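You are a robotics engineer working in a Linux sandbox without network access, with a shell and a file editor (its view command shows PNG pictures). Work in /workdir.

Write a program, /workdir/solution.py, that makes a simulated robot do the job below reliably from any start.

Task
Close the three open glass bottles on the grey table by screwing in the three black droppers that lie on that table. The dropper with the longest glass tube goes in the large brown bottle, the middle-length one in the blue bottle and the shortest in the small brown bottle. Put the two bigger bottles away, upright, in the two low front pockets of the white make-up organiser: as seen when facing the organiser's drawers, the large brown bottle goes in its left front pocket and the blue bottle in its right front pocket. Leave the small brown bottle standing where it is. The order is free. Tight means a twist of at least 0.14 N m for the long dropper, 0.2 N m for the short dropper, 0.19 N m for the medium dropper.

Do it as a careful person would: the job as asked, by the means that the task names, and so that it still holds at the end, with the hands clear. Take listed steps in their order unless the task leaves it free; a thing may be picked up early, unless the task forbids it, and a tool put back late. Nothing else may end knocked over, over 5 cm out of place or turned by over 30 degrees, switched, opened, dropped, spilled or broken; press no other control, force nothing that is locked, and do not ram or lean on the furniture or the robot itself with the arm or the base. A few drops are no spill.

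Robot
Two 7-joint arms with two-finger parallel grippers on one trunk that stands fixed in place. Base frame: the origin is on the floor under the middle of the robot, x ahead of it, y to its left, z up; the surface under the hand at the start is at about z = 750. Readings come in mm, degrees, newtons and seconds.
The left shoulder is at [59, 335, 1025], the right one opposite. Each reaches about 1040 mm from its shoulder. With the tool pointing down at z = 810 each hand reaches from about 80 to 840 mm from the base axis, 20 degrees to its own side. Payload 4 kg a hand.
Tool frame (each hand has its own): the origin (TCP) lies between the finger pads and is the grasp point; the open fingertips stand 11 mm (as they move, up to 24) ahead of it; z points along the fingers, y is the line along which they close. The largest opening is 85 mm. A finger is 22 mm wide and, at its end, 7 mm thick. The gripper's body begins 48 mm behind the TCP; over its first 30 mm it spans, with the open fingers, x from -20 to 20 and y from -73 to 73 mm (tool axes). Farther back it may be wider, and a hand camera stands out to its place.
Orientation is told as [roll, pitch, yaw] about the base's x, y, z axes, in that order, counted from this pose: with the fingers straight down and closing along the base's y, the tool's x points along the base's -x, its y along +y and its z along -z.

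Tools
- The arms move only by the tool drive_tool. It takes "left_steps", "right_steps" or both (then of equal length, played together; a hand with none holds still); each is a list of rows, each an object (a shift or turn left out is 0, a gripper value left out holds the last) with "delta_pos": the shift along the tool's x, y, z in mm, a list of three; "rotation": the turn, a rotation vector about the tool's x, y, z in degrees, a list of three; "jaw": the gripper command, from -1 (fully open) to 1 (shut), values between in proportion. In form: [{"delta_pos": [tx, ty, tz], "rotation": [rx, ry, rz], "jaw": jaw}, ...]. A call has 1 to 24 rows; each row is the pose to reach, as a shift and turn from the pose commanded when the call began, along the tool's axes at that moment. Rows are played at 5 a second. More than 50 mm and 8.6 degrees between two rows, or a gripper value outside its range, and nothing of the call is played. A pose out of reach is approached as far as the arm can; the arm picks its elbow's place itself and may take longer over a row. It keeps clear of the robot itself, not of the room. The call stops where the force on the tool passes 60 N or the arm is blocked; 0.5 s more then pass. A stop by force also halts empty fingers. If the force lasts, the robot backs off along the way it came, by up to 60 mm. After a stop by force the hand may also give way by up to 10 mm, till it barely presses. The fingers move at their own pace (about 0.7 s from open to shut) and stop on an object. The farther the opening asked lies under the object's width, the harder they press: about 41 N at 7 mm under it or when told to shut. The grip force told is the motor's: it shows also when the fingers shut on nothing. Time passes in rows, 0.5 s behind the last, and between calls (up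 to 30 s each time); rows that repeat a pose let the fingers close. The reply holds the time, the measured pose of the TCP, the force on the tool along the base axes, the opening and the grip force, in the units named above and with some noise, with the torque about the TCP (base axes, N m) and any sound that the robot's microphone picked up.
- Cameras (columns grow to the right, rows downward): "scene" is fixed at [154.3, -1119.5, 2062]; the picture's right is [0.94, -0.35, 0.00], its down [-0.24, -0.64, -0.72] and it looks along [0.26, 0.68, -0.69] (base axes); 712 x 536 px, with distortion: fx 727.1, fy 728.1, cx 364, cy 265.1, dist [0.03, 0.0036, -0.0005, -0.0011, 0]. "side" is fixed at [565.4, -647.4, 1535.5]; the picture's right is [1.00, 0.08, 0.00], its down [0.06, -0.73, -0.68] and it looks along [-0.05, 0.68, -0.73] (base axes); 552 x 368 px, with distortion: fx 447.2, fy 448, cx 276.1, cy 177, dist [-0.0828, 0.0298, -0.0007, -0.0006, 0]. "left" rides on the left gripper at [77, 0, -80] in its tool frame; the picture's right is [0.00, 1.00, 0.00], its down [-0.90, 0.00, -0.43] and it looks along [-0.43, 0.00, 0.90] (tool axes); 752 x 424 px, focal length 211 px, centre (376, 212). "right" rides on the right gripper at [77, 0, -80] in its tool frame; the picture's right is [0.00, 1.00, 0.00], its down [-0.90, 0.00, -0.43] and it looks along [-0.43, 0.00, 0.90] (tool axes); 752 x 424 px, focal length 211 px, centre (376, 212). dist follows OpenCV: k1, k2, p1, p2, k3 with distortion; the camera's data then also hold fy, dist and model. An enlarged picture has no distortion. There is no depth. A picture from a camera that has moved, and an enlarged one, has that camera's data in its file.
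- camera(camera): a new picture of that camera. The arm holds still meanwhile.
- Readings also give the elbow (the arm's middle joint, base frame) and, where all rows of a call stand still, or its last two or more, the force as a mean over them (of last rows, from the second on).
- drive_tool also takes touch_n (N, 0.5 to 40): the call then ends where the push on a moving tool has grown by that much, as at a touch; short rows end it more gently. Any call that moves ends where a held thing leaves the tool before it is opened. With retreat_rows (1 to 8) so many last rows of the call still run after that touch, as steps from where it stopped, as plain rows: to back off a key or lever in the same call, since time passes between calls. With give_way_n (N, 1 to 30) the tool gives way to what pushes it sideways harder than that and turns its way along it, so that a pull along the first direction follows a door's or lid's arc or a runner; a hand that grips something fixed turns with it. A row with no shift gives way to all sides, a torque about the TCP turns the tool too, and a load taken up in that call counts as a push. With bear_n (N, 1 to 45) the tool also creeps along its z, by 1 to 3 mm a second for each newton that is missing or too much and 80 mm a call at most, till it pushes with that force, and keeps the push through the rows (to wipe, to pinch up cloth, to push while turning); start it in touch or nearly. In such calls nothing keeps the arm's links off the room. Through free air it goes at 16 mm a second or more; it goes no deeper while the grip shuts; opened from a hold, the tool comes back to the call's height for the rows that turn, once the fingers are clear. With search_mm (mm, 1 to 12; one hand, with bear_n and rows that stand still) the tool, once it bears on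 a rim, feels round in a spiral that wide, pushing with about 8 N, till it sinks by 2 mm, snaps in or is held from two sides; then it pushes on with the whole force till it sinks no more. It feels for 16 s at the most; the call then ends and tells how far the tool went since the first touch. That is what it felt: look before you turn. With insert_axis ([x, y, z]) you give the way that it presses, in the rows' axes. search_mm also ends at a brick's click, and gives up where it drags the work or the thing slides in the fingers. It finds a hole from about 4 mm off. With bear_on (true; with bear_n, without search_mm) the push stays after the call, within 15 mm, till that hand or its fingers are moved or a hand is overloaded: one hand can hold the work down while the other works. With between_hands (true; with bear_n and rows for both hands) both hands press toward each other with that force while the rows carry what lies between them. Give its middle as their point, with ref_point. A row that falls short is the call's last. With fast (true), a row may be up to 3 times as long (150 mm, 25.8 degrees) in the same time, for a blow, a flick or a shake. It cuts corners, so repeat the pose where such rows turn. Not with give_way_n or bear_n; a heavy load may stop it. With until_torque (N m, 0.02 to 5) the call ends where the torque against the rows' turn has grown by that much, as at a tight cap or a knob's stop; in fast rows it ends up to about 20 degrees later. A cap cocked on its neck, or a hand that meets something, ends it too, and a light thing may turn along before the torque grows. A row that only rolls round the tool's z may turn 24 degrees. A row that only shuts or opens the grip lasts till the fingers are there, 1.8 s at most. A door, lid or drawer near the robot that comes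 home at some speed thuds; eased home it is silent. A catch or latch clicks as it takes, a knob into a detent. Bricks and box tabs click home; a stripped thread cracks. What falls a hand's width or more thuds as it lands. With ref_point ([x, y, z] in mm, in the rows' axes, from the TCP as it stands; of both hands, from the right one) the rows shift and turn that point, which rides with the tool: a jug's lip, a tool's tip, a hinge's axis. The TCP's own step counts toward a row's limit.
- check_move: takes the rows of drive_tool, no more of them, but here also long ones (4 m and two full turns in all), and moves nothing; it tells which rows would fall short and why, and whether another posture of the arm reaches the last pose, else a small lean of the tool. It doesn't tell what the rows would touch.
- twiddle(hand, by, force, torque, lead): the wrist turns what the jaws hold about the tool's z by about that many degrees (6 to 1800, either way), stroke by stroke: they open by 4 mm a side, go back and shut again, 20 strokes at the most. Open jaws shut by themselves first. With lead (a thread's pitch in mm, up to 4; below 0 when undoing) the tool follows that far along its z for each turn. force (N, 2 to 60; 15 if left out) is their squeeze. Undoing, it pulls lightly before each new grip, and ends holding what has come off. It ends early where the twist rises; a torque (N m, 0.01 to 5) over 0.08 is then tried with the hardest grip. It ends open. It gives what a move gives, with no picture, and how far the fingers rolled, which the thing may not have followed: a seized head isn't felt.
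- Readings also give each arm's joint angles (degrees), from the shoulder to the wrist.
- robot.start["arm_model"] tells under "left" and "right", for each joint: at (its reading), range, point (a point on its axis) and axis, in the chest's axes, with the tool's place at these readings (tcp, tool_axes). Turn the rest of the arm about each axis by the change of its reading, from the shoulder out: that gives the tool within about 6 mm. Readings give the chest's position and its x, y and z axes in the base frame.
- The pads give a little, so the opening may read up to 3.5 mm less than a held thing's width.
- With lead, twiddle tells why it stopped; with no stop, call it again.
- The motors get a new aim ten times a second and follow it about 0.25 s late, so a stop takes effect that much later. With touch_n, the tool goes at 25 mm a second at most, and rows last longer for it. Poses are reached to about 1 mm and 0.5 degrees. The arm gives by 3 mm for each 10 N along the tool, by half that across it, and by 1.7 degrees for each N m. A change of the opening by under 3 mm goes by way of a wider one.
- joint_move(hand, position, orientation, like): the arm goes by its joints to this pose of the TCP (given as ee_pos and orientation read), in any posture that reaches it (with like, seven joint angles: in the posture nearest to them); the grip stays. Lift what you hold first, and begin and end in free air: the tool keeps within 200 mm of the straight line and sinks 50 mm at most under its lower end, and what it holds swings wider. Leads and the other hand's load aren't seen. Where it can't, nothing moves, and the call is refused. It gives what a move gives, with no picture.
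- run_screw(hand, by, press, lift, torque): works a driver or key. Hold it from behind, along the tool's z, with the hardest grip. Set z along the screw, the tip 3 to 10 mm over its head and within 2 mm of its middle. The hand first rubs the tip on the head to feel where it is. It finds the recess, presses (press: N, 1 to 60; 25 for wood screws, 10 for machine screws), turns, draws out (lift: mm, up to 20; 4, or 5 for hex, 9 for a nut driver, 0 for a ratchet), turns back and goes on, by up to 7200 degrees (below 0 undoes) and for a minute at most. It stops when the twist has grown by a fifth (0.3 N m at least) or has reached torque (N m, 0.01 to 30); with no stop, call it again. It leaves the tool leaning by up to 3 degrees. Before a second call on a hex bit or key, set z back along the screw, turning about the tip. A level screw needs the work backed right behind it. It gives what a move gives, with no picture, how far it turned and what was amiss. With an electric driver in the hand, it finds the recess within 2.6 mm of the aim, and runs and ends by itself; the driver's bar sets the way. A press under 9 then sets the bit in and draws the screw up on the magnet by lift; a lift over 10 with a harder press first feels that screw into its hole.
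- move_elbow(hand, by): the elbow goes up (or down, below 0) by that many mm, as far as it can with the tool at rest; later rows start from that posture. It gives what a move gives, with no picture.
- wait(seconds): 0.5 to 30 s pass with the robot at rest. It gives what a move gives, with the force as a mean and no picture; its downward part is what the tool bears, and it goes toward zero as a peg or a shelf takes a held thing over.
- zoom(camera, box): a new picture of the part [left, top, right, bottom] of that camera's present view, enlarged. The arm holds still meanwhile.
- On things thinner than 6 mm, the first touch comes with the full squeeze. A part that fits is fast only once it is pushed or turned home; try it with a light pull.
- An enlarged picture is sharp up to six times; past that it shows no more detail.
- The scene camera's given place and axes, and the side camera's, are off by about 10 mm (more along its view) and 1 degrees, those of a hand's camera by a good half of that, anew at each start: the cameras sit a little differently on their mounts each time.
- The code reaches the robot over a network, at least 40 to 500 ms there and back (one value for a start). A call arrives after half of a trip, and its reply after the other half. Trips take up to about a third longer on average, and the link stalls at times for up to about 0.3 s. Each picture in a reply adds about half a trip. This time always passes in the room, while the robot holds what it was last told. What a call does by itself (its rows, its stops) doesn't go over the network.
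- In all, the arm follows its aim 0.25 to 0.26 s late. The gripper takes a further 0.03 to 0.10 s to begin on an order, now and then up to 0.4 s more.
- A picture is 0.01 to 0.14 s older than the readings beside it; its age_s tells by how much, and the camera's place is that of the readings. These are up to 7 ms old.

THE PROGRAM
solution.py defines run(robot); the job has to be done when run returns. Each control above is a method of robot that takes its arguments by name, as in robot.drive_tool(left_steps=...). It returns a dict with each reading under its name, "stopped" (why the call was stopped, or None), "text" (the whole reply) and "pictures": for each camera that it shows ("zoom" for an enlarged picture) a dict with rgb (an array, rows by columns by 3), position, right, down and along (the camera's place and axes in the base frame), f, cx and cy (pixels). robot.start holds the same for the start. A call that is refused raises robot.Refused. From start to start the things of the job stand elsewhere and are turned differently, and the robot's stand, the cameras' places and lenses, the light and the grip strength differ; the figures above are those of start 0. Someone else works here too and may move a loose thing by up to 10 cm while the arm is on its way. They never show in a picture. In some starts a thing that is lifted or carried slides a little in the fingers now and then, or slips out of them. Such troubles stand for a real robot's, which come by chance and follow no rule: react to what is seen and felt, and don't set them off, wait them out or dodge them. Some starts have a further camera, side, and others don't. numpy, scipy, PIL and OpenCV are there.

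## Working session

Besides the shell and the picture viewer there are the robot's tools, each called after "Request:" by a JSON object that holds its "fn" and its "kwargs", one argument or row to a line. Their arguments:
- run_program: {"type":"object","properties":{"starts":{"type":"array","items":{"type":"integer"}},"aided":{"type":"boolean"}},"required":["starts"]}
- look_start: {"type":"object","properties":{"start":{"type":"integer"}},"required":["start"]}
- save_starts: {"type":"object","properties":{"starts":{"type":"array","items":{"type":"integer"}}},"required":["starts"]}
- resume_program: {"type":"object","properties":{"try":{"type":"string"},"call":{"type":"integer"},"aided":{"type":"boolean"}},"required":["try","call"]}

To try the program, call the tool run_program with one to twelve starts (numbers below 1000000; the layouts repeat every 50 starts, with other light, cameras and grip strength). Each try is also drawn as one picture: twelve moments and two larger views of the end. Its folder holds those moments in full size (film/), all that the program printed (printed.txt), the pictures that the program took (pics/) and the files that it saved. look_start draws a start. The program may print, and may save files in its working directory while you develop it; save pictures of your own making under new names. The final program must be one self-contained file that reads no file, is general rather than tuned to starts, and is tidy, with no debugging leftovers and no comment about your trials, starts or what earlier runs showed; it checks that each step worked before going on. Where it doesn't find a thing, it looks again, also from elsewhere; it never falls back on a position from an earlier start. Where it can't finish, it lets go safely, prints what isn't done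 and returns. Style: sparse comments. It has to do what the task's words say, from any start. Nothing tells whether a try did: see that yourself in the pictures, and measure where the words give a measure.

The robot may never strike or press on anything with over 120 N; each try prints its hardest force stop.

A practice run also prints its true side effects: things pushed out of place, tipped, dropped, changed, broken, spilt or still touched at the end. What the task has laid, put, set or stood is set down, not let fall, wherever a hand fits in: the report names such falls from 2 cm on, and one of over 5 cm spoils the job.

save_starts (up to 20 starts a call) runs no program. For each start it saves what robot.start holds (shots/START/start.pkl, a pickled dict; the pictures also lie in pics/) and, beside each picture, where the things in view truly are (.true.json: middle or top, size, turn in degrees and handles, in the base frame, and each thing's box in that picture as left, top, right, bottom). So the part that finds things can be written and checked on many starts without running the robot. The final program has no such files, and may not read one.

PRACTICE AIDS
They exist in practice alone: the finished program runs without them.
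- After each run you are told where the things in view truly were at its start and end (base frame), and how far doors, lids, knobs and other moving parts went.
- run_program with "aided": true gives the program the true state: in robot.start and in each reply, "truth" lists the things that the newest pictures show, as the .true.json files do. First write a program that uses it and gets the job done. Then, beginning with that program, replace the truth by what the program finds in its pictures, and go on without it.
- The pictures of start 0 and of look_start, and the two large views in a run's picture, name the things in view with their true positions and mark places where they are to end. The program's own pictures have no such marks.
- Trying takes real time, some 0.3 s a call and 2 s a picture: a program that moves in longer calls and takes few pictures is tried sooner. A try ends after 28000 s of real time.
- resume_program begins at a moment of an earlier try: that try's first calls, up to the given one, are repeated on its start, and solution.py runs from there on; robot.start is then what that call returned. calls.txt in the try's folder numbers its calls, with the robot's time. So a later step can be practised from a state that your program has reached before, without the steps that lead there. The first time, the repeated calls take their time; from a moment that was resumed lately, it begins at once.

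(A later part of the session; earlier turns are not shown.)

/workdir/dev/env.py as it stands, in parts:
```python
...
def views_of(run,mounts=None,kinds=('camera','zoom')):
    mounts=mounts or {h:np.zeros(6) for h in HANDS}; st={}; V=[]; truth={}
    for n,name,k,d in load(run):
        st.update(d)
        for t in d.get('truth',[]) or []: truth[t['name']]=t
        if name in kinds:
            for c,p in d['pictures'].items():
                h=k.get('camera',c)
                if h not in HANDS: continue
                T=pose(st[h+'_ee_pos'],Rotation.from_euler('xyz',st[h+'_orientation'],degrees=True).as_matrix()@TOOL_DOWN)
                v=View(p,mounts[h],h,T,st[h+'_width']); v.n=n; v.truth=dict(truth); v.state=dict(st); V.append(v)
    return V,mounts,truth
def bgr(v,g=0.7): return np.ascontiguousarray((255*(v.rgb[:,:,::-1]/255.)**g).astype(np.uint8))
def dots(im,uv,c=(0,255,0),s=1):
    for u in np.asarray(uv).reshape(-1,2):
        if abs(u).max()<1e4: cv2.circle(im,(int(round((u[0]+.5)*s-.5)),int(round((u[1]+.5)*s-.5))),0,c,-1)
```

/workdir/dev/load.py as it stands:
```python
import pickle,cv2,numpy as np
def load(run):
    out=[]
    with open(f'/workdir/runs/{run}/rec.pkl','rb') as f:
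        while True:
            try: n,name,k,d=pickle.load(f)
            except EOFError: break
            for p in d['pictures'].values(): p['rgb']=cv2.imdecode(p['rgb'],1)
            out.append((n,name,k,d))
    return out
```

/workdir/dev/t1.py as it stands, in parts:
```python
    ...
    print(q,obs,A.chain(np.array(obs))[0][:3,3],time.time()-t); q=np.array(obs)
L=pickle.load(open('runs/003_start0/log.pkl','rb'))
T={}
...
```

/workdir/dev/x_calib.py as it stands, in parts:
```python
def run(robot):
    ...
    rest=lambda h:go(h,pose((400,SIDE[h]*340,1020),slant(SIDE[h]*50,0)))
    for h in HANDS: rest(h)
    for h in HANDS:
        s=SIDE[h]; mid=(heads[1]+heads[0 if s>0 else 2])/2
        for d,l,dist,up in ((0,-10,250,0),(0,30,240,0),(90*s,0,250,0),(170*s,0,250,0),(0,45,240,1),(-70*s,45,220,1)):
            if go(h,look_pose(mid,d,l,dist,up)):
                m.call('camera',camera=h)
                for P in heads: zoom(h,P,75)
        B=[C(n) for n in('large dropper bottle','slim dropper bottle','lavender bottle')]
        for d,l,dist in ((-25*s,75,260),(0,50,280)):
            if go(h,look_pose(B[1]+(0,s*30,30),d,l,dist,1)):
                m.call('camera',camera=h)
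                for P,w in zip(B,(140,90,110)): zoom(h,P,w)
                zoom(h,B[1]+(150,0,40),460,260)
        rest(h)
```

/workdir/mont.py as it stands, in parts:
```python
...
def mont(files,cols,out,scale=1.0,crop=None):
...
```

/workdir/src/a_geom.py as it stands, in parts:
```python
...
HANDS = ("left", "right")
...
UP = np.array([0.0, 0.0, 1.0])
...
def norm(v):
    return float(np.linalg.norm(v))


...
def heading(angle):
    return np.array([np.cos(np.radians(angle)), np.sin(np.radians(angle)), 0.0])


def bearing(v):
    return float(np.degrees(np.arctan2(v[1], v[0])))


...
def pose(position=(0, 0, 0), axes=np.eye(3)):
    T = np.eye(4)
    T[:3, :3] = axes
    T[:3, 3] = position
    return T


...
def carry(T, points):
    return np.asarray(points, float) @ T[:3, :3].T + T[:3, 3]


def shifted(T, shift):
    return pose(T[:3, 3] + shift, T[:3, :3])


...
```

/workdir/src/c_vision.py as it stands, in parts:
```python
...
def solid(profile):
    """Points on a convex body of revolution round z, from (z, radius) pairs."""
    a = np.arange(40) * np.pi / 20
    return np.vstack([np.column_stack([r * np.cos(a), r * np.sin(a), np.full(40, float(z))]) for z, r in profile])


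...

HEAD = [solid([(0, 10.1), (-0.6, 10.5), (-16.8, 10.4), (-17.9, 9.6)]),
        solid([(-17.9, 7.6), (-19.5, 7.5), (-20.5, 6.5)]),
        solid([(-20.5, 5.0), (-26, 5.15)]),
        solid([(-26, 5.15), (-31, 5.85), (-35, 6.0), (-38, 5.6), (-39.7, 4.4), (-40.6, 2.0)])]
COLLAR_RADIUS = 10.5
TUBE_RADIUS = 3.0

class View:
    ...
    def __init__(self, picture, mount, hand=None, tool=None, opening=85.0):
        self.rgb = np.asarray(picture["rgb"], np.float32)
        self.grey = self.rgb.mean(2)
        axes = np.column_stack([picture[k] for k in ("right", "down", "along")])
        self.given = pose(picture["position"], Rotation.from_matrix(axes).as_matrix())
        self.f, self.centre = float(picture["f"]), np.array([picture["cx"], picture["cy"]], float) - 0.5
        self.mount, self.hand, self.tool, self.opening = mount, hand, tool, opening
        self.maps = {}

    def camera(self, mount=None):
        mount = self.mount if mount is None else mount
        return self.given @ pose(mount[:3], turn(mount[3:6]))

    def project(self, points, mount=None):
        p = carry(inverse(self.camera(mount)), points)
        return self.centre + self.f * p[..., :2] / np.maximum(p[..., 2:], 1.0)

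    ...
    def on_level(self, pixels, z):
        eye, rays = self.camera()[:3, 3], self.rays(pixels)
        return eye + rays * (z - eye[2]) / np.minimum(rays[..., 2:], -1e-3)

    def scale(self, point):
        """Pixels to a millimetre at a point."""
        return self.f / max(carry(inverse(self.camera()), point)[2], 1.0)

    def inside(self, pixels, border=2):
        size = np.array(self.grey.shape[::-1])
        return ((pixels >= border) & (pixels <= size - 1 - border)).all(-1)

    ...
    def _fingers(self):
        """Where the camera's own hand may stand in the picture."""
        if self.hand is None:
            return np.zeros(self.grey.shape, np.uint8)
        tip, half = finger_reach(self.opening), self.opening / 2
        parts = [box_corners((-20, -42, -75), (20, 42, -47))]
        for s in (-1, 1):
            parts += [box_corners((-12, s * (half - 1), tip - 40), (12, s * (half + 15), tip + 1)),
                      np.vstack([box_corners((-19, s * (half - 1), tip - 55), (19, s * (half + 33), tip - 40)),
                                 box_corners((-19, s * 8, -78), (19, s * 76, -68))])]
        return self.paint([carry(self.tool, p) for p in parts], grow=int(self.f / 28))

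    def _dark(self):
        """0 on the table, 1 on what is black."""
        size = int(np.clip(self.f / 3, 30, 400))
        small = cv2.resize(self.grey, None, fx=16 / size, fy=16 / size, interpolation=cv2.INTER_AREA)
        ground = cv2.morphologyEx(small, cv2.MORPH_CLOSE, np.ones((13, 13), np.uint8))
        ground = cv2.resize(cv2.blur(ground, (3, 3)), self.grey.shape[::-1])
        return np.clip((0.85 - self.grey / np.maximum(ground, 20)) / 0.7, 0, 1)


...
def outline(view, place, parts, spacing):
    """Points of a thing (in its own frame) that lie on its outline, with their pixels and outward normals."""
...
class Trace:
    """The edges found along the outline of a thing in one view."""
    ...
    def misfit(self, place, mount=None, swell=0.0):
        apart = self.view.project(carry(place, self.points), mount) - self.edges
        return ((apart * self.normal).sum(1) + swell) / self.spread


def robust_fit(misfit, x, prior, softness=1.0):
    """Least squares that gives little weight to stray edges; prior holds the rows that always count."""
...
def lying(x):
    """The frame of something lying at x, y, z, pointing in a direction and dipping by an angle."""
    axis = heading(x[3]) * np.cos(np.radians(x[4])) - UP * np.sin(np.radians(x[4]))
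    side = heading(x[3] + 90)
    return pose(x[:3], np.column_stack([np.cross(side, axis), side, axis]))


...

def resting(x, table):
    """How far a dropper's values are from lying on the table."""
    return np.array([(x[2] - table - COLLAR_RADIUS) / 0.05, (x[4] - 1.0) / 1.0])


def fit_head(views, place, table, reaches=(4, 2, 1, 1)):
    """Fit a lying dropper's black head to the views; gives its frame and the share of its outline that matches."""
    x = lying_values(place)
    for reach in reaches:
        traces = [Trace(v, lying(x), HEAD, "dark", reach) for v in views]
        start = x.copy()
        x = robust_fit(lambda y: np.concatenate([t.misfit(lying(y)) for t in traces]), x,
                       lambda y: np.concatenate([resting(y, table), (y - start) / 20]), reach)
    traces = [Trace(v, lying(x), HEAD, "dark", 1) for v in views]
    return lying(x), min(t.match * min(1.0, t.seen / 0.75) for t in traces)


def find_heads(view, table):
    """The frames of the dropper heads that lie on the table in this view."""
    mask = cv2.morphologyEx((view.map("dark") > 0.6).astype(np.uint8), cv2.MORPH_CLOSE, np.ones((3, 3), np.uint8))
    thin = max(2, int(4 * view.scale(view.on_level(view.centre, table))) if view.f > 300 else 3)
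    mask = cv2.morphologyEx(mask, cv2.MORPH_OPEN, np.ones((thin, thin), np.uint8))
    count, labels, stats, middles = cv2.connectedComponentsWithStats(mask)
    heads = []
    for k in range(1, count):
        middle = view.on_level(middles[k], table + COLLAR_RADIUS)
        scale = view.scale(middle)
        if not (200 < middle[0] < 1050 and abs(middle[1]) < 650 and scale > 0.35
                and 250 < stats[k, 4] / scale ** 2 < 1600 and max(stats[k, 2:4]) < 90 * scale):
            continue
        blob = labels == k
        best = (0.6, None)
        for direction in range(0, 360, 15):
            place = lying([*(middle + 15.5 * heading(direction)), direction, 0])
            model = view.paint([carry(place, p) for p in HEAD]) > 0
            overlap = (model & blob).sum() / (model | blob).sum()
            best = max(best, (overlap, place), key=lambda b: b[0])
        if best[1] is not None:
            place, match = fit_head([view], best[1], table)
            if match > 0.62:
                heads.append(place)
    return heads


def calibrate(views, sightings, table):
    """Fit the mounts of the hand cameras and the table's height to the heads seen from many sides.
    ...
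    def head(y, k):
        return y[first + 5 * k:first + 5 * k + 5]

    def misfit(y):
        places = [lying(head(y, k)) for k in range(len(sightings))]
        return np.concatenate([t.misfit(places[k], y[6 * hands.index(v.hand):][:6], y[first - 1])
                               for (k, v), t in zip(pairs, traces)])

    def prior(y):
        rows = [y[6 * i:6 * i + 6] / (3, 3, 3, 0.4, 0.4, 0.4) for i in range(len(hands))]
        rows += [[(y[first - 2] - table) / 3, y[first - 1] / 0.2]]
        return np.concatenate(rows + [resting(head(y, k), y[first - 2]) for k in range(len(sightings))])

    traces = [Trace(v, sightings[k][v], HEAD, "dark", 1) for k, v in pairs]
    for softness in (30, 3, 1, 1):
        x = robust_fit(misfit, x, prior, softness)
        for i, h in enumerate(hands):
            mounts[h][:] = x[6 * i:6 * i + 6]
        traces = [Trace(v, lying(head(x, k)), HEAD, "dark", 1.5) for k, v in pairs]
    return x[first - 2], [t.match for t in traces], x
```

```bash
cd /workdir; python3 - <<'E'
s=open('src/c_vision.py').read()
s=s.replace("""        self.given = pose(picture["position"], Rotation.from_matrix(axes).as_matrix())
""","""        self.given = pose(carry(tool, CAMERA_PLACE), Rotation.from_matrix(axes).as_matrix())
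""")
s=s.replace("COLLAR_RADIUS = 10.5\n","CAMERA_PLACE = np.array([77.0, 0.0, -80.0])\nCOLLAR_RADIUS = 10.5\n")
s=s.replace("""            if match > 0.62:""","""            if match > (0.55 if view.f > 300 else 0.3):""")
s=s.replace("best = (0.6, None)","best = (0.5, None)")
open('src/c_vision.py','w').write(s)
E
cat > dev/t3.py <<'E'
exec(open('/workdir/dev/env.py').read())
for run in sys.argv[1:]:
    V,M,T=views_of(run)
    S=[]; miss=[]
    t=time.time(); cnt={h:0 for h in HANDS}
    for v in V:
        if v.f<300: cnt[v.hand]+=1
        v.k=cnt[v.hand]
        if v.k>6 or v.f<300: continue
        hs=find_heads(v,750.)
        if not hs: miss.append(v)
        for h in hs:
            for s in S:
                if norm(next(iter(s.values()))[:3,3]-h[:3,3])<25: s[v]=h; break
            else: S.append({v:h})
    print(run,time.time()-t,[len(s) for s in S],'missed',[v.n for v in miss])
    if miss: mont([bgr(v) for v in miss],4,f'v/miss{run}.png',0.5)
    S=[s for s in S if len(s)>2]
    def cal(sel):
        for h in HANDS: M[h][:]=0
        SS=[{v:h for v,h in s.items() if sel(v)} for s in S]; SS=[s for s in SS if s]
        t=time.time(); tb,ma,x=calibrate([v for v in V if sel(v)],SS,750.)
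        print(M['left'],M['right'],round(tb,2),np.mean(ma).round(2),np.min(ma).round(2),round(time.time()-t,1),'\n    ',x[-16:]); return x
    cal(lambda v:v.hand=='left');cal(lambda v:v.hand=='right');cal(lambda v:v.k in(1,3,5)); x=cal(lambda v:True)
    pickle.dump((M,x[-15:].reshape(3,5)),open(f'runs/{run}/cal.pkl','wb'))
E
python3 dev/t3.py 008_start0 008_start2 008_start5
```

```text
008_start0 6.061442852020264 [10, 5, 3] missed [5, 15, 31, 33, 56, 57, 58, 61, 62, 67, 70, 72, 75, 77, 82]
[ 3.    0.84 -9.48  0.16 -0.12 -0.11] [0. 0. 0. 0. 0. 0.] 750.32 0.77 0.64 1.9 
     [   0.8   534.59   11.92  760.94 -105.75   -0.27  468.77 -187.47  760.61    0.68   -1.14  470.25  162.1   760.91   -0.47    4.55]
[0. 0. 0. 0. 0. 0.] [-4.22  4.3  -5.23 -0.48  0.7   0.52] 750.34 0.83 0.74 0.5 
     [  -5.23   -0.48    0.7     0.52  750.34    0.34  534.04   15.2   760.84 -105.47   -0.6   469.54 -181.41  760.85   -0.36    0.35]
[ 2.54  0.39 -3.97  0.09 -0.09 -0.33] [-2.32  7.51 -0.35  0.38  0.4   0.58] 750.0 0.82 0.76 0.8 
     [   0.13  534.21   13.26  760.52 -105.65   -0.59  471.22 -182.12  760.49    4.18   -3.77  471.68  161.33  760.5    -1.08   -0.79]
[ 2.58  1.96 -3.1   0.4  -0.04 -0.18] [-4.67  5.47 -2.63 -0.21  0.78  0.68] 750.31 0.75 0.57 1.4 
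     [  -0.18  533.65   13.98  760.98 -105.63   -0.38  470.27 -180.43  760.68    1.05   -1.12  471.12  160.5   760.77    0.3     6.15]
008_start2 5.5912230014801025 [4, 7, 5] missed [7, 11, 12, 13, 17, 29, 36, 37, 61, 62, 67, 68, 78, 80, 85, 87, 92]
[ 0.67  2.1  -7.41  0.05 -0.29 -0.49] [0. 0. 0. 0. 0. 0.] 750.33 0.79 0.69 1.0 
     [   0.61  570.1   112.29  760.82   -0.13    4.17  634.61  -38.42  760.83 -105.69   -0.57  569.06 -236.29  760.83    1.62   -2.1 ]
[0. 0. 0. 0. 0. 0.] [ 4.17  4.58 -1.51 -0.27 -0.47 -1.03] 749.93 0.68 0.59 0.6 
     [  -1.51   -0.27   -0.47   -1.03  749.93    0.43  633.32  -34.57  760.51 -104.91   -0.    571.3  -230.28  760.34    4.14   -4.95]
[ 0.38  5.16  0.79  0.8  -0.24 -0.67] [ 0.83  7.97  1.01  0.34  0.32 -0.44] 747.85 0.74 0.56 1.1 
     [   0.15  571.82  110.78  758.34   -1.14    0.19  634.18  -36.18  758.38 -105.24    0.04  571.17 -229.92  758.35    1.25   -1.8 ]
[ 1.07  3.61 -0.38  0.38 -0.38 -0.6 ] [ 3.63  5.37  0.85 -0.12 -0.34 -0.51] 749.88 0.68 0.53 1.1 
     [  -0.36  571.11  110.54  760.38    0.12    4.29  633.67  -36.19  760.59 -105.3     0.49  570.52 -228.71  760.16    2.58   -3.03]
008_start5 5.198209047317505 [5, 9, 3] missed [10, 11, 12, 15, 21, 26, 31, 33, 47, 48, 52, 53, 54, 61, 63, 68]
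[  1.91   6.47 -13.02  -0.15   0.23   0.49] [0. 0. 0. 0. 0. 0.] 750.75 0.86 0.69 1.2 
     [   0.67  471.36  161.71  761.22   -0.84    3.45  533.98   11.77  761.26 -106.23   -0.37  467.   -186.14  761.27    1.41   -1.88]
[0. 0. 0. 0. 0. 0.] [ 6.46 -4.21 -0.02  0.48  0.29 -0.22] 750.82 0.79 0.65 1.0 
     [   0.55  469.43  165.66  761.32   -1.21    3.93  534.44   17.22  761.26 -105.21    0.09  469.97 -182.85  761.38   -1.35    1.57]
[ 0.05  7.3  -6.95  0.05  0.64  0.05] [ 8.36 -3.22  7.45  0.81 -0.16 -0.16] 750.92 0.71 0.58 1.3 
     [  -0.33  471.67  159.93  761.38   -0.6     3.53  533.59   13.85  761.51 -105.38    0.29  470.82 -178.61  761.37    3.63   -3.75]
[ 0.84  8.52 -6.79  0.32  0.44  0.04] [ 6.61 -3.83  6.26  0.57  0.27  0.01] 750.86 0.73 0.46 1.9 
     [  -0.35  471.74  159.9   761.27   -0.36    4.27  533.67   13.98  761.37 -105.6    -0.34  471.07 -179.55  761.44   -1.04    1.18]
```

```bash
cd /workdir; cat > dev/t5.py <<'E'
exec(open('/workdir/dev/env.py').read())
V,M,T=views_of('008_start5')
out=[]
for v in V:
    if v.n in (10,11,12,15,21,26,31,33,47,48,52,53):
        im=bgr(v); im[v.map('dark')>0.6,2]=200; im[v.map('fingers')>0,0]=200; out.append(im)
mont(out,4,'v/a.png',0.5)
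E
python3 dev/t5.py
```

```text
(no output)
```

View /workdir/v/a.png

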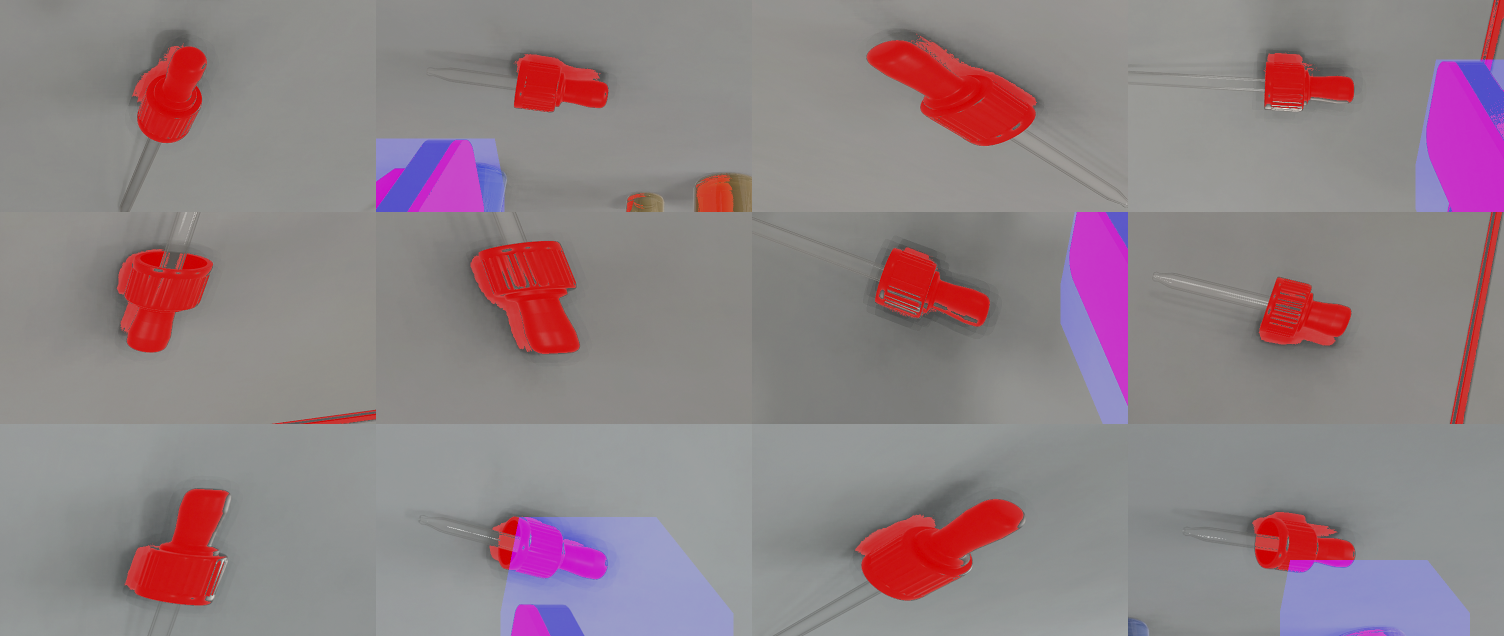

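```bash
cd /workdir; python3 - <<'E'
s=open('src/c_vision.py').read()
s=s.replace("""        return np.clip((0.85 - self.grey / np.maximum(ground, 20)) / 0.7, 0, 1)
""","""        share = self.grey / np.maximum(ground, 20)
        return np.clip(-np.log(share + 0.12) / 1.5, 0, 1)
""")
s=s.replace("""def resting(x, table):
    \"\"\"How far a dropper's values are from lying on the table.\"\"\"
    return np.array([(x[2] - table - COLLAR_RADIUS) / 0.05, (x[4] - 1.0) / 1.0])
""","""def resting(x, table, doubt=0.05):
    \"\"\"How far a dropper's values are from lying on the table.\"\"\"
    return np.array([(x[2] - table - COLLAR_RADIUS) / doubt, (x[4] - 1.0) / 1.0])
""")
s=s.replace("def fit_head(views, place, table, reaches=(4, 2, 1, 1)):","def fit_head(views, place, table, doubt=0.05, reaches=(4, 3, 2, 1, 1)):")
s=s.replace("resting(y, table), (y - start) / 20]), reach)","resting(y, table, doubt), (y - start) / 20]), reach)")
s=s.replace("def find_heads(view, table):","def find_heads(view, table, doubt=0.05):")
s=s.replace("fit_head([view], best[1], table)","fit_head([view], best[1], table, doubt)")
s=s.replace("""    thin = max(2, int(4 * view.scale(view.on_level(view.centre, table))) if view.f > 300 else 3)
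""","""    thin = max(3, int(view.f / 100))
""")
s=s.replace("for softness in (30, 3, 1, 1):","for softness in (100, 10, 3, 1, 1):")
s=s.replace("""        traces = [Trace(v, lying(head(x, k)), HEAD, "dark", 1.5) for k, v in pairs]
""","""        if softness < 10:
            traces = [Trace(v, lying(head(x, k)), HEAD, "dark", 1.5) for k, v in pairs]
""")
s=s.replace("grow=int(self.f / 28))","grow=int(self.f / 40))")
open('src/c_vision.py','w').write(s)
E
sed -i 's/find_heads(v,750.)/find_heads(v,750.,3.)/' dev/t3.py; python3 dev/t3.py 008_start0 008_start2 008_start5
cat > dev/t4.py <<'E'
exec(open('/workdir/dev/env.py').read())
run=sys.argv[1]
M,X=pickle.load(open(f'runs/{run}/cal.pkl','rb'))
V,M,T=views_of(run,M)
H=[lying(x) for x in X]
out=[]
for v in V:
    if v.f<300: continue
    for h in H:
        c=carry(h,(0,0,-20)); u=v.project(c); sc=v.scale(c)
        if not v.inside(u,60): continue
        s=250/(62*sc)
        A=np.array([[s,0,125-s*u[0]],[0,s,125-s*u[1]]])
        im=cv2.warpAffine(bgr(v),A,(250,250),flags=cv2.INTER_CUBIC)
        t=Trace(v,h,HEAD,'dark',1.5); p,at,n=outline(v,h,HEAD,4)
        dots(im,at*s+A[:,2],(0,0,255)); dots(im,t.edges*s+A[:,2])
        cv2.putText(im,f'{v.n} {t.match:.2f} {t.seen:.2f}',(2,12),0,.4,(0,255,255)); out.append(im)
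mont(out[::2][:18],6,'v/a.png')
E
python3 dev/t4.py 008_start5
```

```text
008_start0 7.3091042041778564 [8, 10, 7] missed [15, 56, 57, 67, 71, 72, 75, 77]
[ 3.06  1.04 -9.35  0.21 -0.12 -0.11] [0. 0. 0. 0. 0. 0.] 750.2 0.75 0.48 1.3 
     [   0.49  470.35  161.99  760.75    0.19    4.7   534.59   11.94  760.88 -105.67   -0.15  468.78 -187.45  760.47    0.32   -0.72]
[0. 0. 0. 0. 0. 0.] [-1.73  6.38 -6.66  0.07  0.16  0.86] 750.35 0.74 0.4 0.8 
     [   0.28  472.03  165.92  760.85    0.1     5.53  535.48   16.37  760.83 -105.92    0.1   468.03 -181.58  760.87   -1.07    0.69]
[ 3.57  0.29 -2.1   0.07 -0.19 -0.25] [-2.33 10.9  -1.55  1.2   0.3   0.1 ] 751.1 0.73 0.54 1.1 
     [  -0.61  472.02  159.85  761.6    -1.87   -2.5   533.35   14.43  761.63 -105.34   -0.16  470.95 -178.67  761.58    4.43   -4.23]
[ 2.61  2.01 -2.95  0.41 -0.04 -0.2 ] [-3.24  7.22 -1.39  0.24  0.46  0.55] 750.43 0.65 0.11 2.3 
     [  -0.8   471.17  160.24  760.81   -0.01    5.56  533.58   14.03  761.03 -105.66   -0.26  470.33 -179.97  760.94    0.65   -0.67]
008_start2 4.589122533798218 [9, 10, 7] missed [12, 17, 37, 62, 67, 80, 87]
[-0.71  0.68 -6.31 -0.29  0.03 -0.43] [0. 0. 0. 0. 0. 0.] 750.11 0.83 0.7 1.6 
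     [   0.21  570.28  111.99  760.66   -0.18    4.62  634.49  -37.98  760.74 -105.62   -0.18  568.61 -237.3   760.44    0.71   -0.99]
[0. 0. 0. 0. 0. 0.] [ 0.21  5.37 -7.9  -0.25  0.37  0.02] 749.98 0.67 0.45 1.6 
     [   0.5   571.64  118.13  760.55   -0.1     5.62  635.55  -32.47  760.58 -105.62    0.37  568.62 -232.51  760.32    0.53   -1.87]
[-1.38  3.24  0.67  0.26  0.17 -0.5 ] [ 0.95  5.09 -0.44 -0.29  0.22 -0.33] 749.84 0.66 0.51 2.0 
     [  -0.78  571.26  110.35  760.4     0.03    5.18  633.7   -35.81  760.31 -105.55   -0.51  570.28 -229.64  760.31    1.25   -1.5 ]
[-0.86  0.84  0.9  -0.24  0.06 -0.49] [ 0.36  5.56 -0.15 -0.18  0.31 -0.32] 749.9 0.59 0.16 2.9 
     [  -1.17  571.33  109.98  760.45   -0.14    5.43  633.42  -35.79  760.53 -105.58   -0.13  570.22 -229.4   760.23    0.74   -0.71]
008_start5 3.9726650714874268 [11, 10, 8] missed [48, 58, 62, 68]
[  1.11   6.13 -13.92  -0.22   0.39  -0.  ] [0. 0. 0. 0. 0. 0.] 750.48 0.79 0.57 1.6 
     [   0.63  470.57  161.92  760.97   -0.25    4.52  534.98   11.91  761.09 -105.57   -0.01  469.2  -187.69  760.89    0.43   -0.66]
[0. 0. 0. 0. 0. 0.] [ 8.32 -4.55  4.13  0.45 -0.09 -0.13] 749.56 0.72 0.24 1.1 
     [  -0.28  470.36  164.18  760.06    0.15    5.38  534.34   15.81  760.09 -105.79    0.39  469.98 -181.94  760.03   -0.07   -0.19]
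[ 1.45  5.13 -6.35 -0.39  0.34 -0.06] [ 8.37 -1.83  7.34  1.16 -0.19 -0.24] 751.16 0.63 0.34 1.3 
     [  -0.85  471.53  159.54  761.57   -1.04    2.92  533.55   14.41  761.78 -105.34    0.25  470.86 -178.85  761.63    3.49   -3.53]
[ 1.04  6.37 -6.39 -0.12  0.4  -0.02] [ 8.26 -3.52  7.88  0.63 -0.14 -0.01] 750.2 0.63 0.36 2.4 
     [  -1.08  471.54  160.    760.69    0.02    5.16  533.71   13.96  760.73 -105.73   -0.1   470.46 -179.78  760.68   -0.01   -0.3 ]
```

View /workdir/v/a.png

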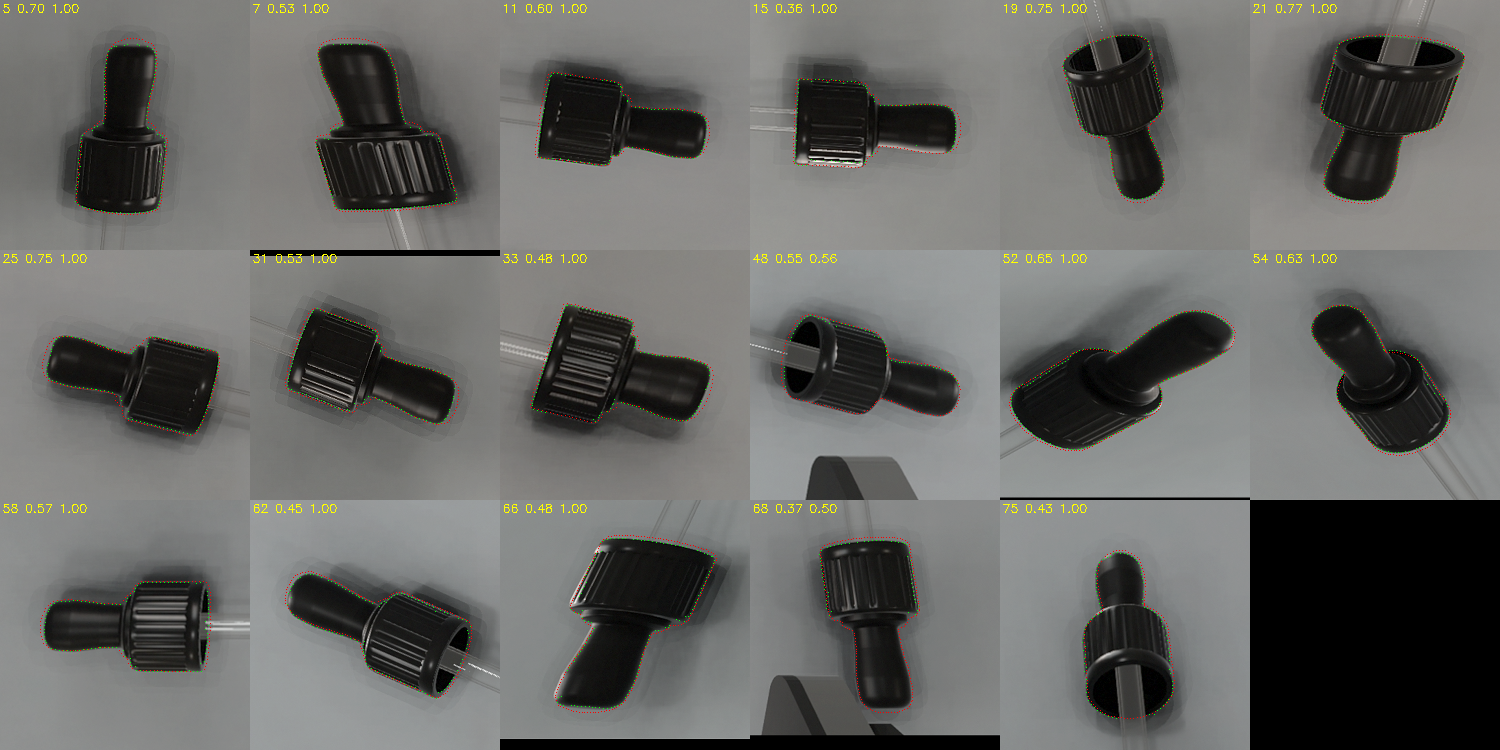

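```bash
cd /workdir; cat > dev/t6.py <<'E'
exec(open('/workdir/dev/env.py').read())
for run in sys.argv[1:]:
  for extra in (0,1):
    M,X=pickle.load(open(f'runs/{run}/cal.pkl','rb'))
    V,M,T=views_of(run,M); V=[v for v in V if v.f>300]
    x=np.concatenate([M['left'],M['right'],X.ravel(),np.zeros(8),np.zeros(5)])
    def deform(P,s):
        z=P[:,2]; r=np.hypot(P[:,0],P[:,1])
        dz=np.interp(-z,[0,17.9,20.5,40.6],[0,s[0],s[1],s[2]])
        dr=np.where(r>9,np.interp(-z,[0,17],[s[3],s[7]]),np.where((z>-20.6)&(r>6.2),s[4],np.interp(-z,[24,33],[s[5],s[6]])))
        return np.column_stack([P[:,:2]*(1+dr/np.maximum(r,1))[:,None],z+dz])
    pairs=[(v,k) for v in V for k in range(3) if v.inside(v.project(carry(lying(X[k]),(0,0,-20))),60)]
    tr=[Trace(v,lying(X[k]),HEAD,'dark',2) for v,k in pairs]
    def mis(y):
        out=[]
        for (v,k),t in zip(pairs,tr):
            i=HANDS.index(v.hand); P=carry(lying(y[12+5*k:17+5*k]),deform(t.points,y[27:35]))
            if i==0: P=P-y[35:38]
            uv=v.project(P,y[6*i:6*i+6]); uv=v.centre+(uv-v.centre)*(1+y[38+i]/100)
            out.append(((uv-t.edges)*t.normal).sum(1)/t.spread)
        return np.concatenate(out)
    for it in range(2): x=robust_fit(mis,x,lambda y:y[35:40]/(100 if extra else 1e-3),1.0)
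    print(run,x[:12],'shape',x[27:35],'extra',x[35:],np.median(abs(mis(x))).round(2)); print('     ',x[12:27])
E
python3 dev/t6.py 008_start0 008_start2 008_start5
```

```text
008_start0 [ 2.6   1.64 -2.54  0.35 -0.05 -0.21 -3.33  6.61 -0.99  0.12  0.49  0.56] shape [ 0.7   1.11  1.21 -0.04 -0.03 -0.03 -0.04 -0.13] extra [ 0. -0.  0. -0. -0.] 1.28
      [ 470.8   160.07  760.66   -0.12    5.31  533.78   14.4   760.82 -105.41    0.18  470.04 -179.97  760.51    0.27   -0.28]
008_start0 [ 2.72  1.42 -2.28  0.3  -0.07 -0.19 -3.38  6.67 -1.07  0.13  0.49  0.59] shape [ 0.67  1.08  1.14 -0.02 -0.03 -0.03 -0.03 -0.11] extra [ 0.08  0.4   0.16 -0.33 -0.22] 1.24
      [ 470.83  160.6   760.82   -0.04    5.29  533.89   14.59  760.97 -105.45    0.13  469.97 -180.2   760.61    0.18   -0.3 ]
008_start2 [-1.    1.12  1.29 -0.16  0.08 -0.49  0.5   5.42  0.24 -0.2   0.3  -0.35] shape [ 0.69  1.04  1.26 -0.11 -0.1  -0.09 -0.09 -0.22] extra [ 0.  0. -0. -0. -0.] 1.41
      [ 570.98  109.92  760.23   -0.02    5.38  633.52  -35.46  760.42 -105.47   -0.07  569.76 -229.29  759.97   -0.21    0.05]
008_start2 [-0.54  0.52 -8.   -0.34 -0.   -0.41  0.63  4.98 -9.6  -0.33  0.3  -0.22] shape [ 0.03  0.37 -0.39  0.29  0.23  0.13  0.15  0.22] extra [ 0.55  6.97 -0.11 -0.37  0.04] 1.24
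      [ 570.55  119.63  760.33   -0.14    5.35  635.42  -31.84  760.59 -105.52   -0.09  568.68 -233.69  759.73   -0.33    0.01]
008_start5 [ 1.01  6.36 -6.08 -0.11  0.41 -0.04  8.48 -3.54  8.22  0.65 -0.17  0.02] shape [ 0.62  1.15  1.14 -0.1  -0.09 -0.07 -0.06 -0.18] extra [-0.  0. -0.  0. -0.] 1.6
      [ 471.19  159.96  760.62    0.17    5.25  533.85   14.36  760.75 -105.49    0.28  470.16 -179.53  760.63    0.29   -0.46]
008_start5 [ 0.87  6.27 -6.27 -0.15  0.43 -0.09  8.3  -3.92  7.32  0.58 -0.12 -0.09] shape [ 0.45  0.97  0.97 -0.06 -0.08 -0.02 -0.04 -0.15] extra [-0.33  0.41 -0.65 -0.41  0.14] 1.42
      [ 470.69  160.63  760.19    0.11    5.26  533.81   14.56  760.29 -105.3     0.42  470.07 -180.13  760.3     0.52   -0.59]
```

```bash
cd /workdir; python3 - <<'E'
s=open('src/c_vision.py').read()
a=s.index("HEAD = ["); b=s.index("CAMERA_PLACE = ")
s=s[:a]+"""HEAD = [solid([(0, 10.05), (-0.6, 10.45), (-16.1, 10.25), (-17.2, 9.45)]),
        solid([(-17.2, 7.55), (-18.5, 7.45), (-19.4, 6.45)]),
        solid([(-19.4, 4.95), (-24.9, 5.1)]),
        solid([(-24.9, 5.1), (-29.9, 5.8), (-33.8, 5.95), (-36.8, 5.55), (-38.5, 4.35), (-39.4, 1.95)])]
"""+s[b:]
open('src/c_vision.py','w').write(s)
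E
sed -i "s/cal(lambda v:v.k in(1,3,5));/cal(lambda v:v.k in(1,3,5));cal(lambda v:v.k in(1,2,5));cal(lambda v:v.k in(1,5,6));cal(lambda v:v.k in(1,2,4,6));/; s/,'\\\\n    ',x\[-16:\])/,x[-16:-10])/" dev/t3.py; python3 dev/t3.py 008_start0 008_start2 008_start5
```

```text
008_start0 4.493936061859131 [7, 10, 7] missed [15, 56, 57, 67, 71, 72, 75, 77, 82]
[ 2.71  1.61 -2.04  0.35 -0.06 -0.17] [0. 0. 0. 0. 0. 0.] 750.16 0.83 0.41 1.0 [ -0.03 470.98 160.   760.74   0.22   4.79]
[0. 0. 0. 0. 0. 0.] [-1.82  6.81  0.3   0.21  0.18  0.87] 750.29 0.81 0.64 0.5 [ -0.12 472.63 159.34 760.81   0.14   5.88]
[ 3.56  0.35 -2.43  0.08 -0.19 -0.23] [-5.25  8.78 -0.98  0.57  0.83  0.63] 751.11 0.85 0.72 1.2 [ -0.21 470.84 159.94 761.63  -0.19   3.8 ]
[ 3.2   0.47 -2.17  0.1  -0.15 -0.28] [-3.43  6.24 -0.99  0.05  0.51  0.53] 750.04 0.79 0.22 1.3 [  0.17 470.82 160.34 760.46  -0.01   5.07]
[ 3.2   1.73 -2.72  0.4  -0.12 -0.17] [-2.66  5.14 -2.39 -0.17  0.39  0.3 ] 750.97 0.86 0.74 0.9 [ -0.04 470.64 160.06 761.53   0.15   5.2 ]
[ 2.5   1.26 -2.2   0.28 -0.02 -0.24] [-3.04  6.28 -0.53  0.08  0.46  0.55] 750.0 0.83 0.19 1.6 [  0.05 470.86 159.9  760.45   0.14   5.34]
[ 2.66  1.63 -2.47  0.35 -0.05 -0.2 ] [-3.36  6.42 -0.78  0.09  0.5   0.55] 750.17 0.81 0.23 1.9 [  0.03 470.84 160.04 760.62   0.1    5.25]
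008_start2 4.8358070850372314 [8, 10, 7] missed [12, 17, 37, 61, 62, 67, 80, 87]
[-0.9   0.94  0.63 -0.22  0.07 -0.5 ] [0. 0. 0. 0. 0. 0.] 749.98 0.85 0.78 1.6 [ -0.38 570.84 110.11 760.55  -0.01   5.08]
[0. 0. 0. 0. 0. 0.] [ 1.58  5.81  0.82 -0.1   0.06  0.28] 749.96 0.75 0.41 1.3 [ -0.04 573.42 110.78 760.47  -0.49   5.61]
[-0.77  1.02  0.83 -0.2   0.06 -0.57] [ 2.81  3.42  1.17 -0.62 -0.18 -0.42] 750.33 0.83 0.59 1.6 [ -0.41 570.82 110.16 760.84   0.     4.53]
[-0.57  0.49  0.77 -0.33  0.03 -0.52] [-0.21  6.59 -0.36  0.04  0.41 -0.28] 749.82 0.84 0.64 1.7 [ -0.18 570.94 110.25 760.35  -0.13   4.84]
[-0.71  1.05 -0.37 -0.19  0.05 -0.57] [ 1.46  5.59  0.05 -0.09  0.01 -0.41] 750.76 0.85 0.74 1.5 [ -0.28 570.5  110.31 761.26   0.09   5.25]
[-0.98  1.21  1.12 -0.15  0.07 -0.48] [-1.65  6.3   0.4   0.02  0.71 -0.24] 749.89 0.8 0.43 1.5 [ -0.46 571.01 109.97 760.43  -0.     5.1 ]
[-0.9   0.81  1.14 -0.25  0.06 -0.49] [ 0.49  5.7   0.16 -0.16  0.29 -0.32] 749.9 0.77 0.27 2.2 [ -0.41 570.9  109.99 760.43   0.06   5.3 ]
008_start5 4.243409156799316 [10, 10, 8] missed [15, 48, 58, 62, 68]
[ 0.82  6.48 -6.8  -0.1   0.44 -0.07] [0. 0. 0. 0. 0. 0.] 750.43 0.88 0.73 1.2 [  0.07 471.18 160.14 760.95   0.07   4.44]
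[0. 0. 0. 0. 0. 0.] [ 8.2  -4.02 10.69  0.55 -0.12 -0.07] 749.46 0.68 0.33 1.4 [ -0.65 471.16 157.7  760.03   0.39   5.69]
[ 1.38  5.38 -6.63 -0.33  0.36 -0.05] [ 7.53 -3.85  7.58  0.61 -0.03 -0.02] 751.2 0.83 0.62 1.5 [ -0.33 471.25 159.65 761.65  -0.6    3.67]
[ 1.26  5.35 -5.46 -0.34  0.36 -0.04] [ 8.36 -4.69  8.61  0.34 -0.13  0.06] 750.12 0.78 0.41 1.6 [ -0.1  471.39 159.79 760.65  -0.27   4.83]
[ 1.1   6.45 -5.99 -0.08  0.41 -0.01] [ 8.65 -3.89  7.91  0.61 -0.18 -0.  ] 750.69 0.82 0.59 1.5 [ -0.28 471.17 159.7  761.26  -0.14   4.67]
[ 1.1   6.4  -5.72 -0.09  0.4  -0.03] [ 9.1  -3.76  8.36  0.58 -0.28  0.06] 750.15 0.78 0.47 1.7 [ -0.13 471.33 159.7  760.68  -0.01   5.24]
[ 1.01  6.43 -6.07 -0.1   0.41 -0.05] [ 8.47 -3.48  8.18  0.65 -0.18  0.02] 750.27 0.78 0.48 2.1 [ -0.15 471.2  159.88 760.78   0.03   5.02]
```

```bash
cd /workdir; cat > dev/t7.py <<'E'
exec(open('/workdir/dev/env.py').read())
for run in sys.argv[1:]:
    M,X=pickle.load(open(f'runs/{run}/cal.pkl','rb'))
    V,M,T=views_of(run,M); o=''
    for v in V:
        if v.f<300: o+=f'\n{v.hand} {v.n} {v.given[:3,3].round(0)} '; continue
        for k in range(3):
            h=lying(X[k])
            if not v.inside(v.project(carry(h,(0,0,-20))),60): continue
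            t=Trace(v,h,HEAD,'dark',2)
            if t.seen<.7: continue
            d=robust_fit(lambda y:t.misfit(shifted(h,(y[0],y[1],0))),[0,0],lambda y:y/10)
            o+=f' {k}:{d.round(1)}'
    print('\n'.join(l for l in o.split('\n') if ':' in l))
E
python3 dev/t7.py 008_start0 008_start2
```

```text
left 4 [ 428.   95. 1002.]  0:[ 0.1 -0.1] 1:[-0.  -0.1] 2:[ 0. -0.]
left 9 [298.  96. 898.]  0:[0.1 0.4] 1:[-0.3  0.3] 2:[-0.1  0.1]
left 14 [496. -12. 987.]  0:[-0.1  0.2] 1:[0.1 0.1]
left 18 [601.  78. 987.]  0:[ 0. -0.] 1:[-0.1 -0.1] 2:[0.1 0.2]
left 23 [414.  96. 988.]  0:[-0.2  0.5] 1:[ 0.  -0.1] 2:[-0.2 -0.2]
left 30 [469. 165. 969.]  0:[-0.2  0. ] 1:[-0.   0.1] 2:[-0.  0.]
right 55 [ 428.  -73. 1000.]  0:[-0.3 -0. ] 2:[-0.3  0.7]
right 60 [297. -74. 897.]  0:[-0. -0.] 1:[0.1 0.1] 2:[ 0.2 -0.1]
right 65 [494.  33. 986.]  1:[0.1 0.1] 2:[ 0.1 -0. ]
right 69 [600. -55. 986.]  0:[-0.  0.] 1:[0.1 0. ]
right 74 [414. -74. 987.]  0:[ 0.  -0.1] 1:[ 0.1 -0. ]
right 81 [ 468. -143.  968.]  0:[-0.2 -0.2] 1:[-0.1  0.1]
left 4 [ 529.   46. 1003.]  0:[-0.1  0.1] 1:[0. 0.] 2:[-0.1  0. ]
left 10 [397.  46. 897.]  0:[-0.  -0.1] 1:[-0.1  0.1] 2:[ 0.  -0.1]
left 16 [594. -62. 987.]  0:[-0.1 -0. ] 1:[ 0.  -0.2]
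left 21 [700.  27. 987.]  0:[-0.  -0.1] 1:[-0.  0.] 2:[ 0. -0.]
left 27 [515.  46. 988.]  0:[-0.   0.3] 1:[0.  0.2] 2:[-0.1  0.1]
left 34 [570. 115. 969.]  0:[-0.1 -0. ] 1:[0.  0.2] 2:[-0.1  0.9]
right 60 [ 528. -124. 1001.]  0:[0.4 0.2] 2:[ 0.4 -0.5]
right 66 [ 396. -123.  895.]  0:[ 0.2 -0.2] 1:[-0.2 -0.2] 2:[-0.1  0.1]
right 72 [594. -16. 986.]  1:[0.1 0.5] 2:[-0.2  0.1]
right 77 [ 701. -104.  986.]  0:[-0.5  1.3] 1:[-0.   0.8]
right 84 [ 515. -124.  986.]  0:[-0.1 -0.1] 1:[-0.  -0.3]
right 91 [ 570. -193.  967.]  0:[ 0.2 -0.1] 1:[ 0.5 -0.1]
```

```bash
cd /workdir; cat >> src/c_vision.py <<'E'
E
cat > dev/t8.py <<'E'
exec(open('/workdir/dev/env.py').read())
run='008_start2'
M,X=pickle.load(open(f'runs/{run}/cal.pkl','rb'))
V,M,T=views_of(run,M)
def rect(v,c,w,h,s):
    d=c-v.camera()[:3,3]; side=heading(bearing(d)-90)
    U,Z=np.meshgrid(np.arange(-w,w,1/s),np.arange(h,-12,-1/s))
    uv=v.project(c+U[...,None]*side+Z[...,None]*UP).astype(np.float32)
    im=cv2.remap(bgr(v),uv[...,0],uv[...,1],cv2.INTER_CUBIC)
    for z in range(0,h,10): cv2.line(im,(0,int((h-z)*s)),(25,int((h-z)*s)),(0,255,255)); cv2.putText(im,str(z),(0,int((h-z)*s)-2),0,.4,(0,0,255))
    for u in range(-20,21,10): cv2.line(im,(int((w+u)*s),0),(int((w+u)*s),15),(0,255,255))
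    print(v.n,np.degrees(np.arctan2(-d[2]-h*.8,np.hypot(*d[:2]))))
    return im
Z=[v for v in V if v.f>300 and v.hand=='left'][-8:]
out=[]
for v,n,h,w in zip(Z,('large dropper bottle','slim dropper bottle','lavender bottle'),(120,120,120),(36,28,30)):
    c=np.array(T[n]['centre']); c[2]=750; out.append(rect(v,c,w,h,6.5))
cv2.imwrite('v/a.png',np.hstack(out))
cv2.imwrite('v/b.png',np.vstack([bgr(Z[3]),bgr(Z[7])]))
E
python3 dev/t8.py
```

```text
43 37.29132146060473
44 31.570063348667986
45 26.39910169376191
```

View /workdir/v/a.png

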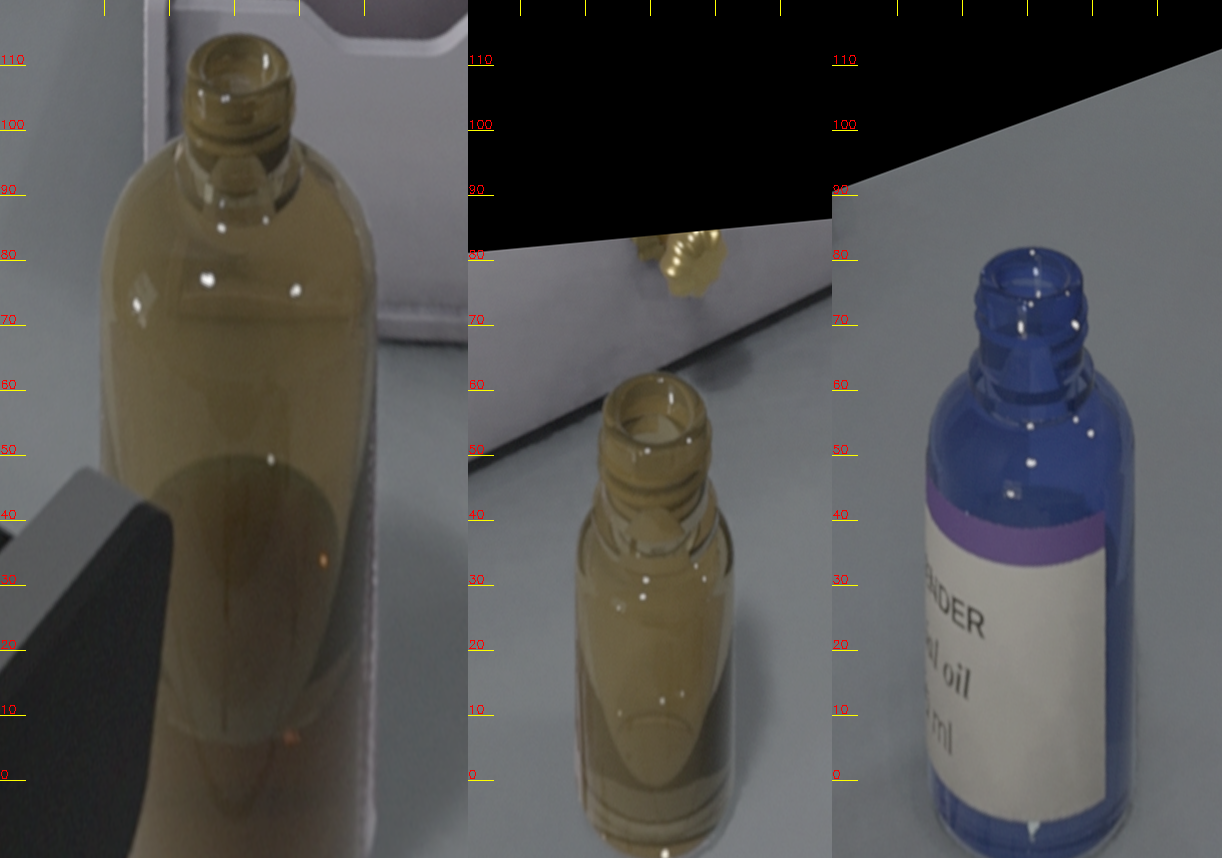

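```bash
cd /workdir; cat > dev/t9.py <<'E'
exec(open('/workdir/dev/env.py').read())
run='008_start0'
M,X=pickle.load(open(f'runs/{run}/cal.pkl','rb'))
V,M,T=views_of(run,M)
Z=[v for v in V if v.f>300 and v.hand=='left'][-8:]
O=np.array([762.5,-67.5,750])
def rect(v,o,a,b,ra,rb,s):
    A,B=np.meshgrid(np.arange(ra[0],ra[1],1/s),np.arange(rb[1],rb[0],-1/s))
    uv=v.project(o+A[...,None]*np.array(a)+B[...,None]*np.array(b)).astype(np.float32)
    im=cv2.remap(bgr(v,.9),uv[...,0],uv[...,1],cv2.INTER_CUBIC)
    for z in range(0,rb[1],20): cv2.line(im,(0,int((rb[1]-z)*s)),(2000,int((rb[1]-z)*s)),(0,200,200)); cv2.putText(im,str(z),(0,int((rb[1]-z)*s)-2),0,.4,(0,0,255))
    for u in range(-200,ra[1],20): cv2.line(im,(int((u-ra[0])*s),0),(int((u-ra[0])*s),15),(0,255,255)); cv2.putText(im,str(u),(int((u-ra[0])*s),25),0,.35,(0,0,255))
    return im
a=rect(Z[7],O,(0,-1,0),(0,0,1),(-210,210),(-15,140),3.2)
L=load('003_start0'); p=[d['pictures']['zoom'] for n,name,k,d in []]
W=[v for v in V if v.f<300 and v.hand=='left']
b=rect(Z[3],O,(0,-1,0),(0,0,1),(-210,210),(-15,140),3.2)
cv2.imwrite('v/a.png',np.vstack([a,b]))
E
sed -i "/^L=load('003/d" dev/t9.py; python3 dev/t9.py
```

```text
(no output)
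```

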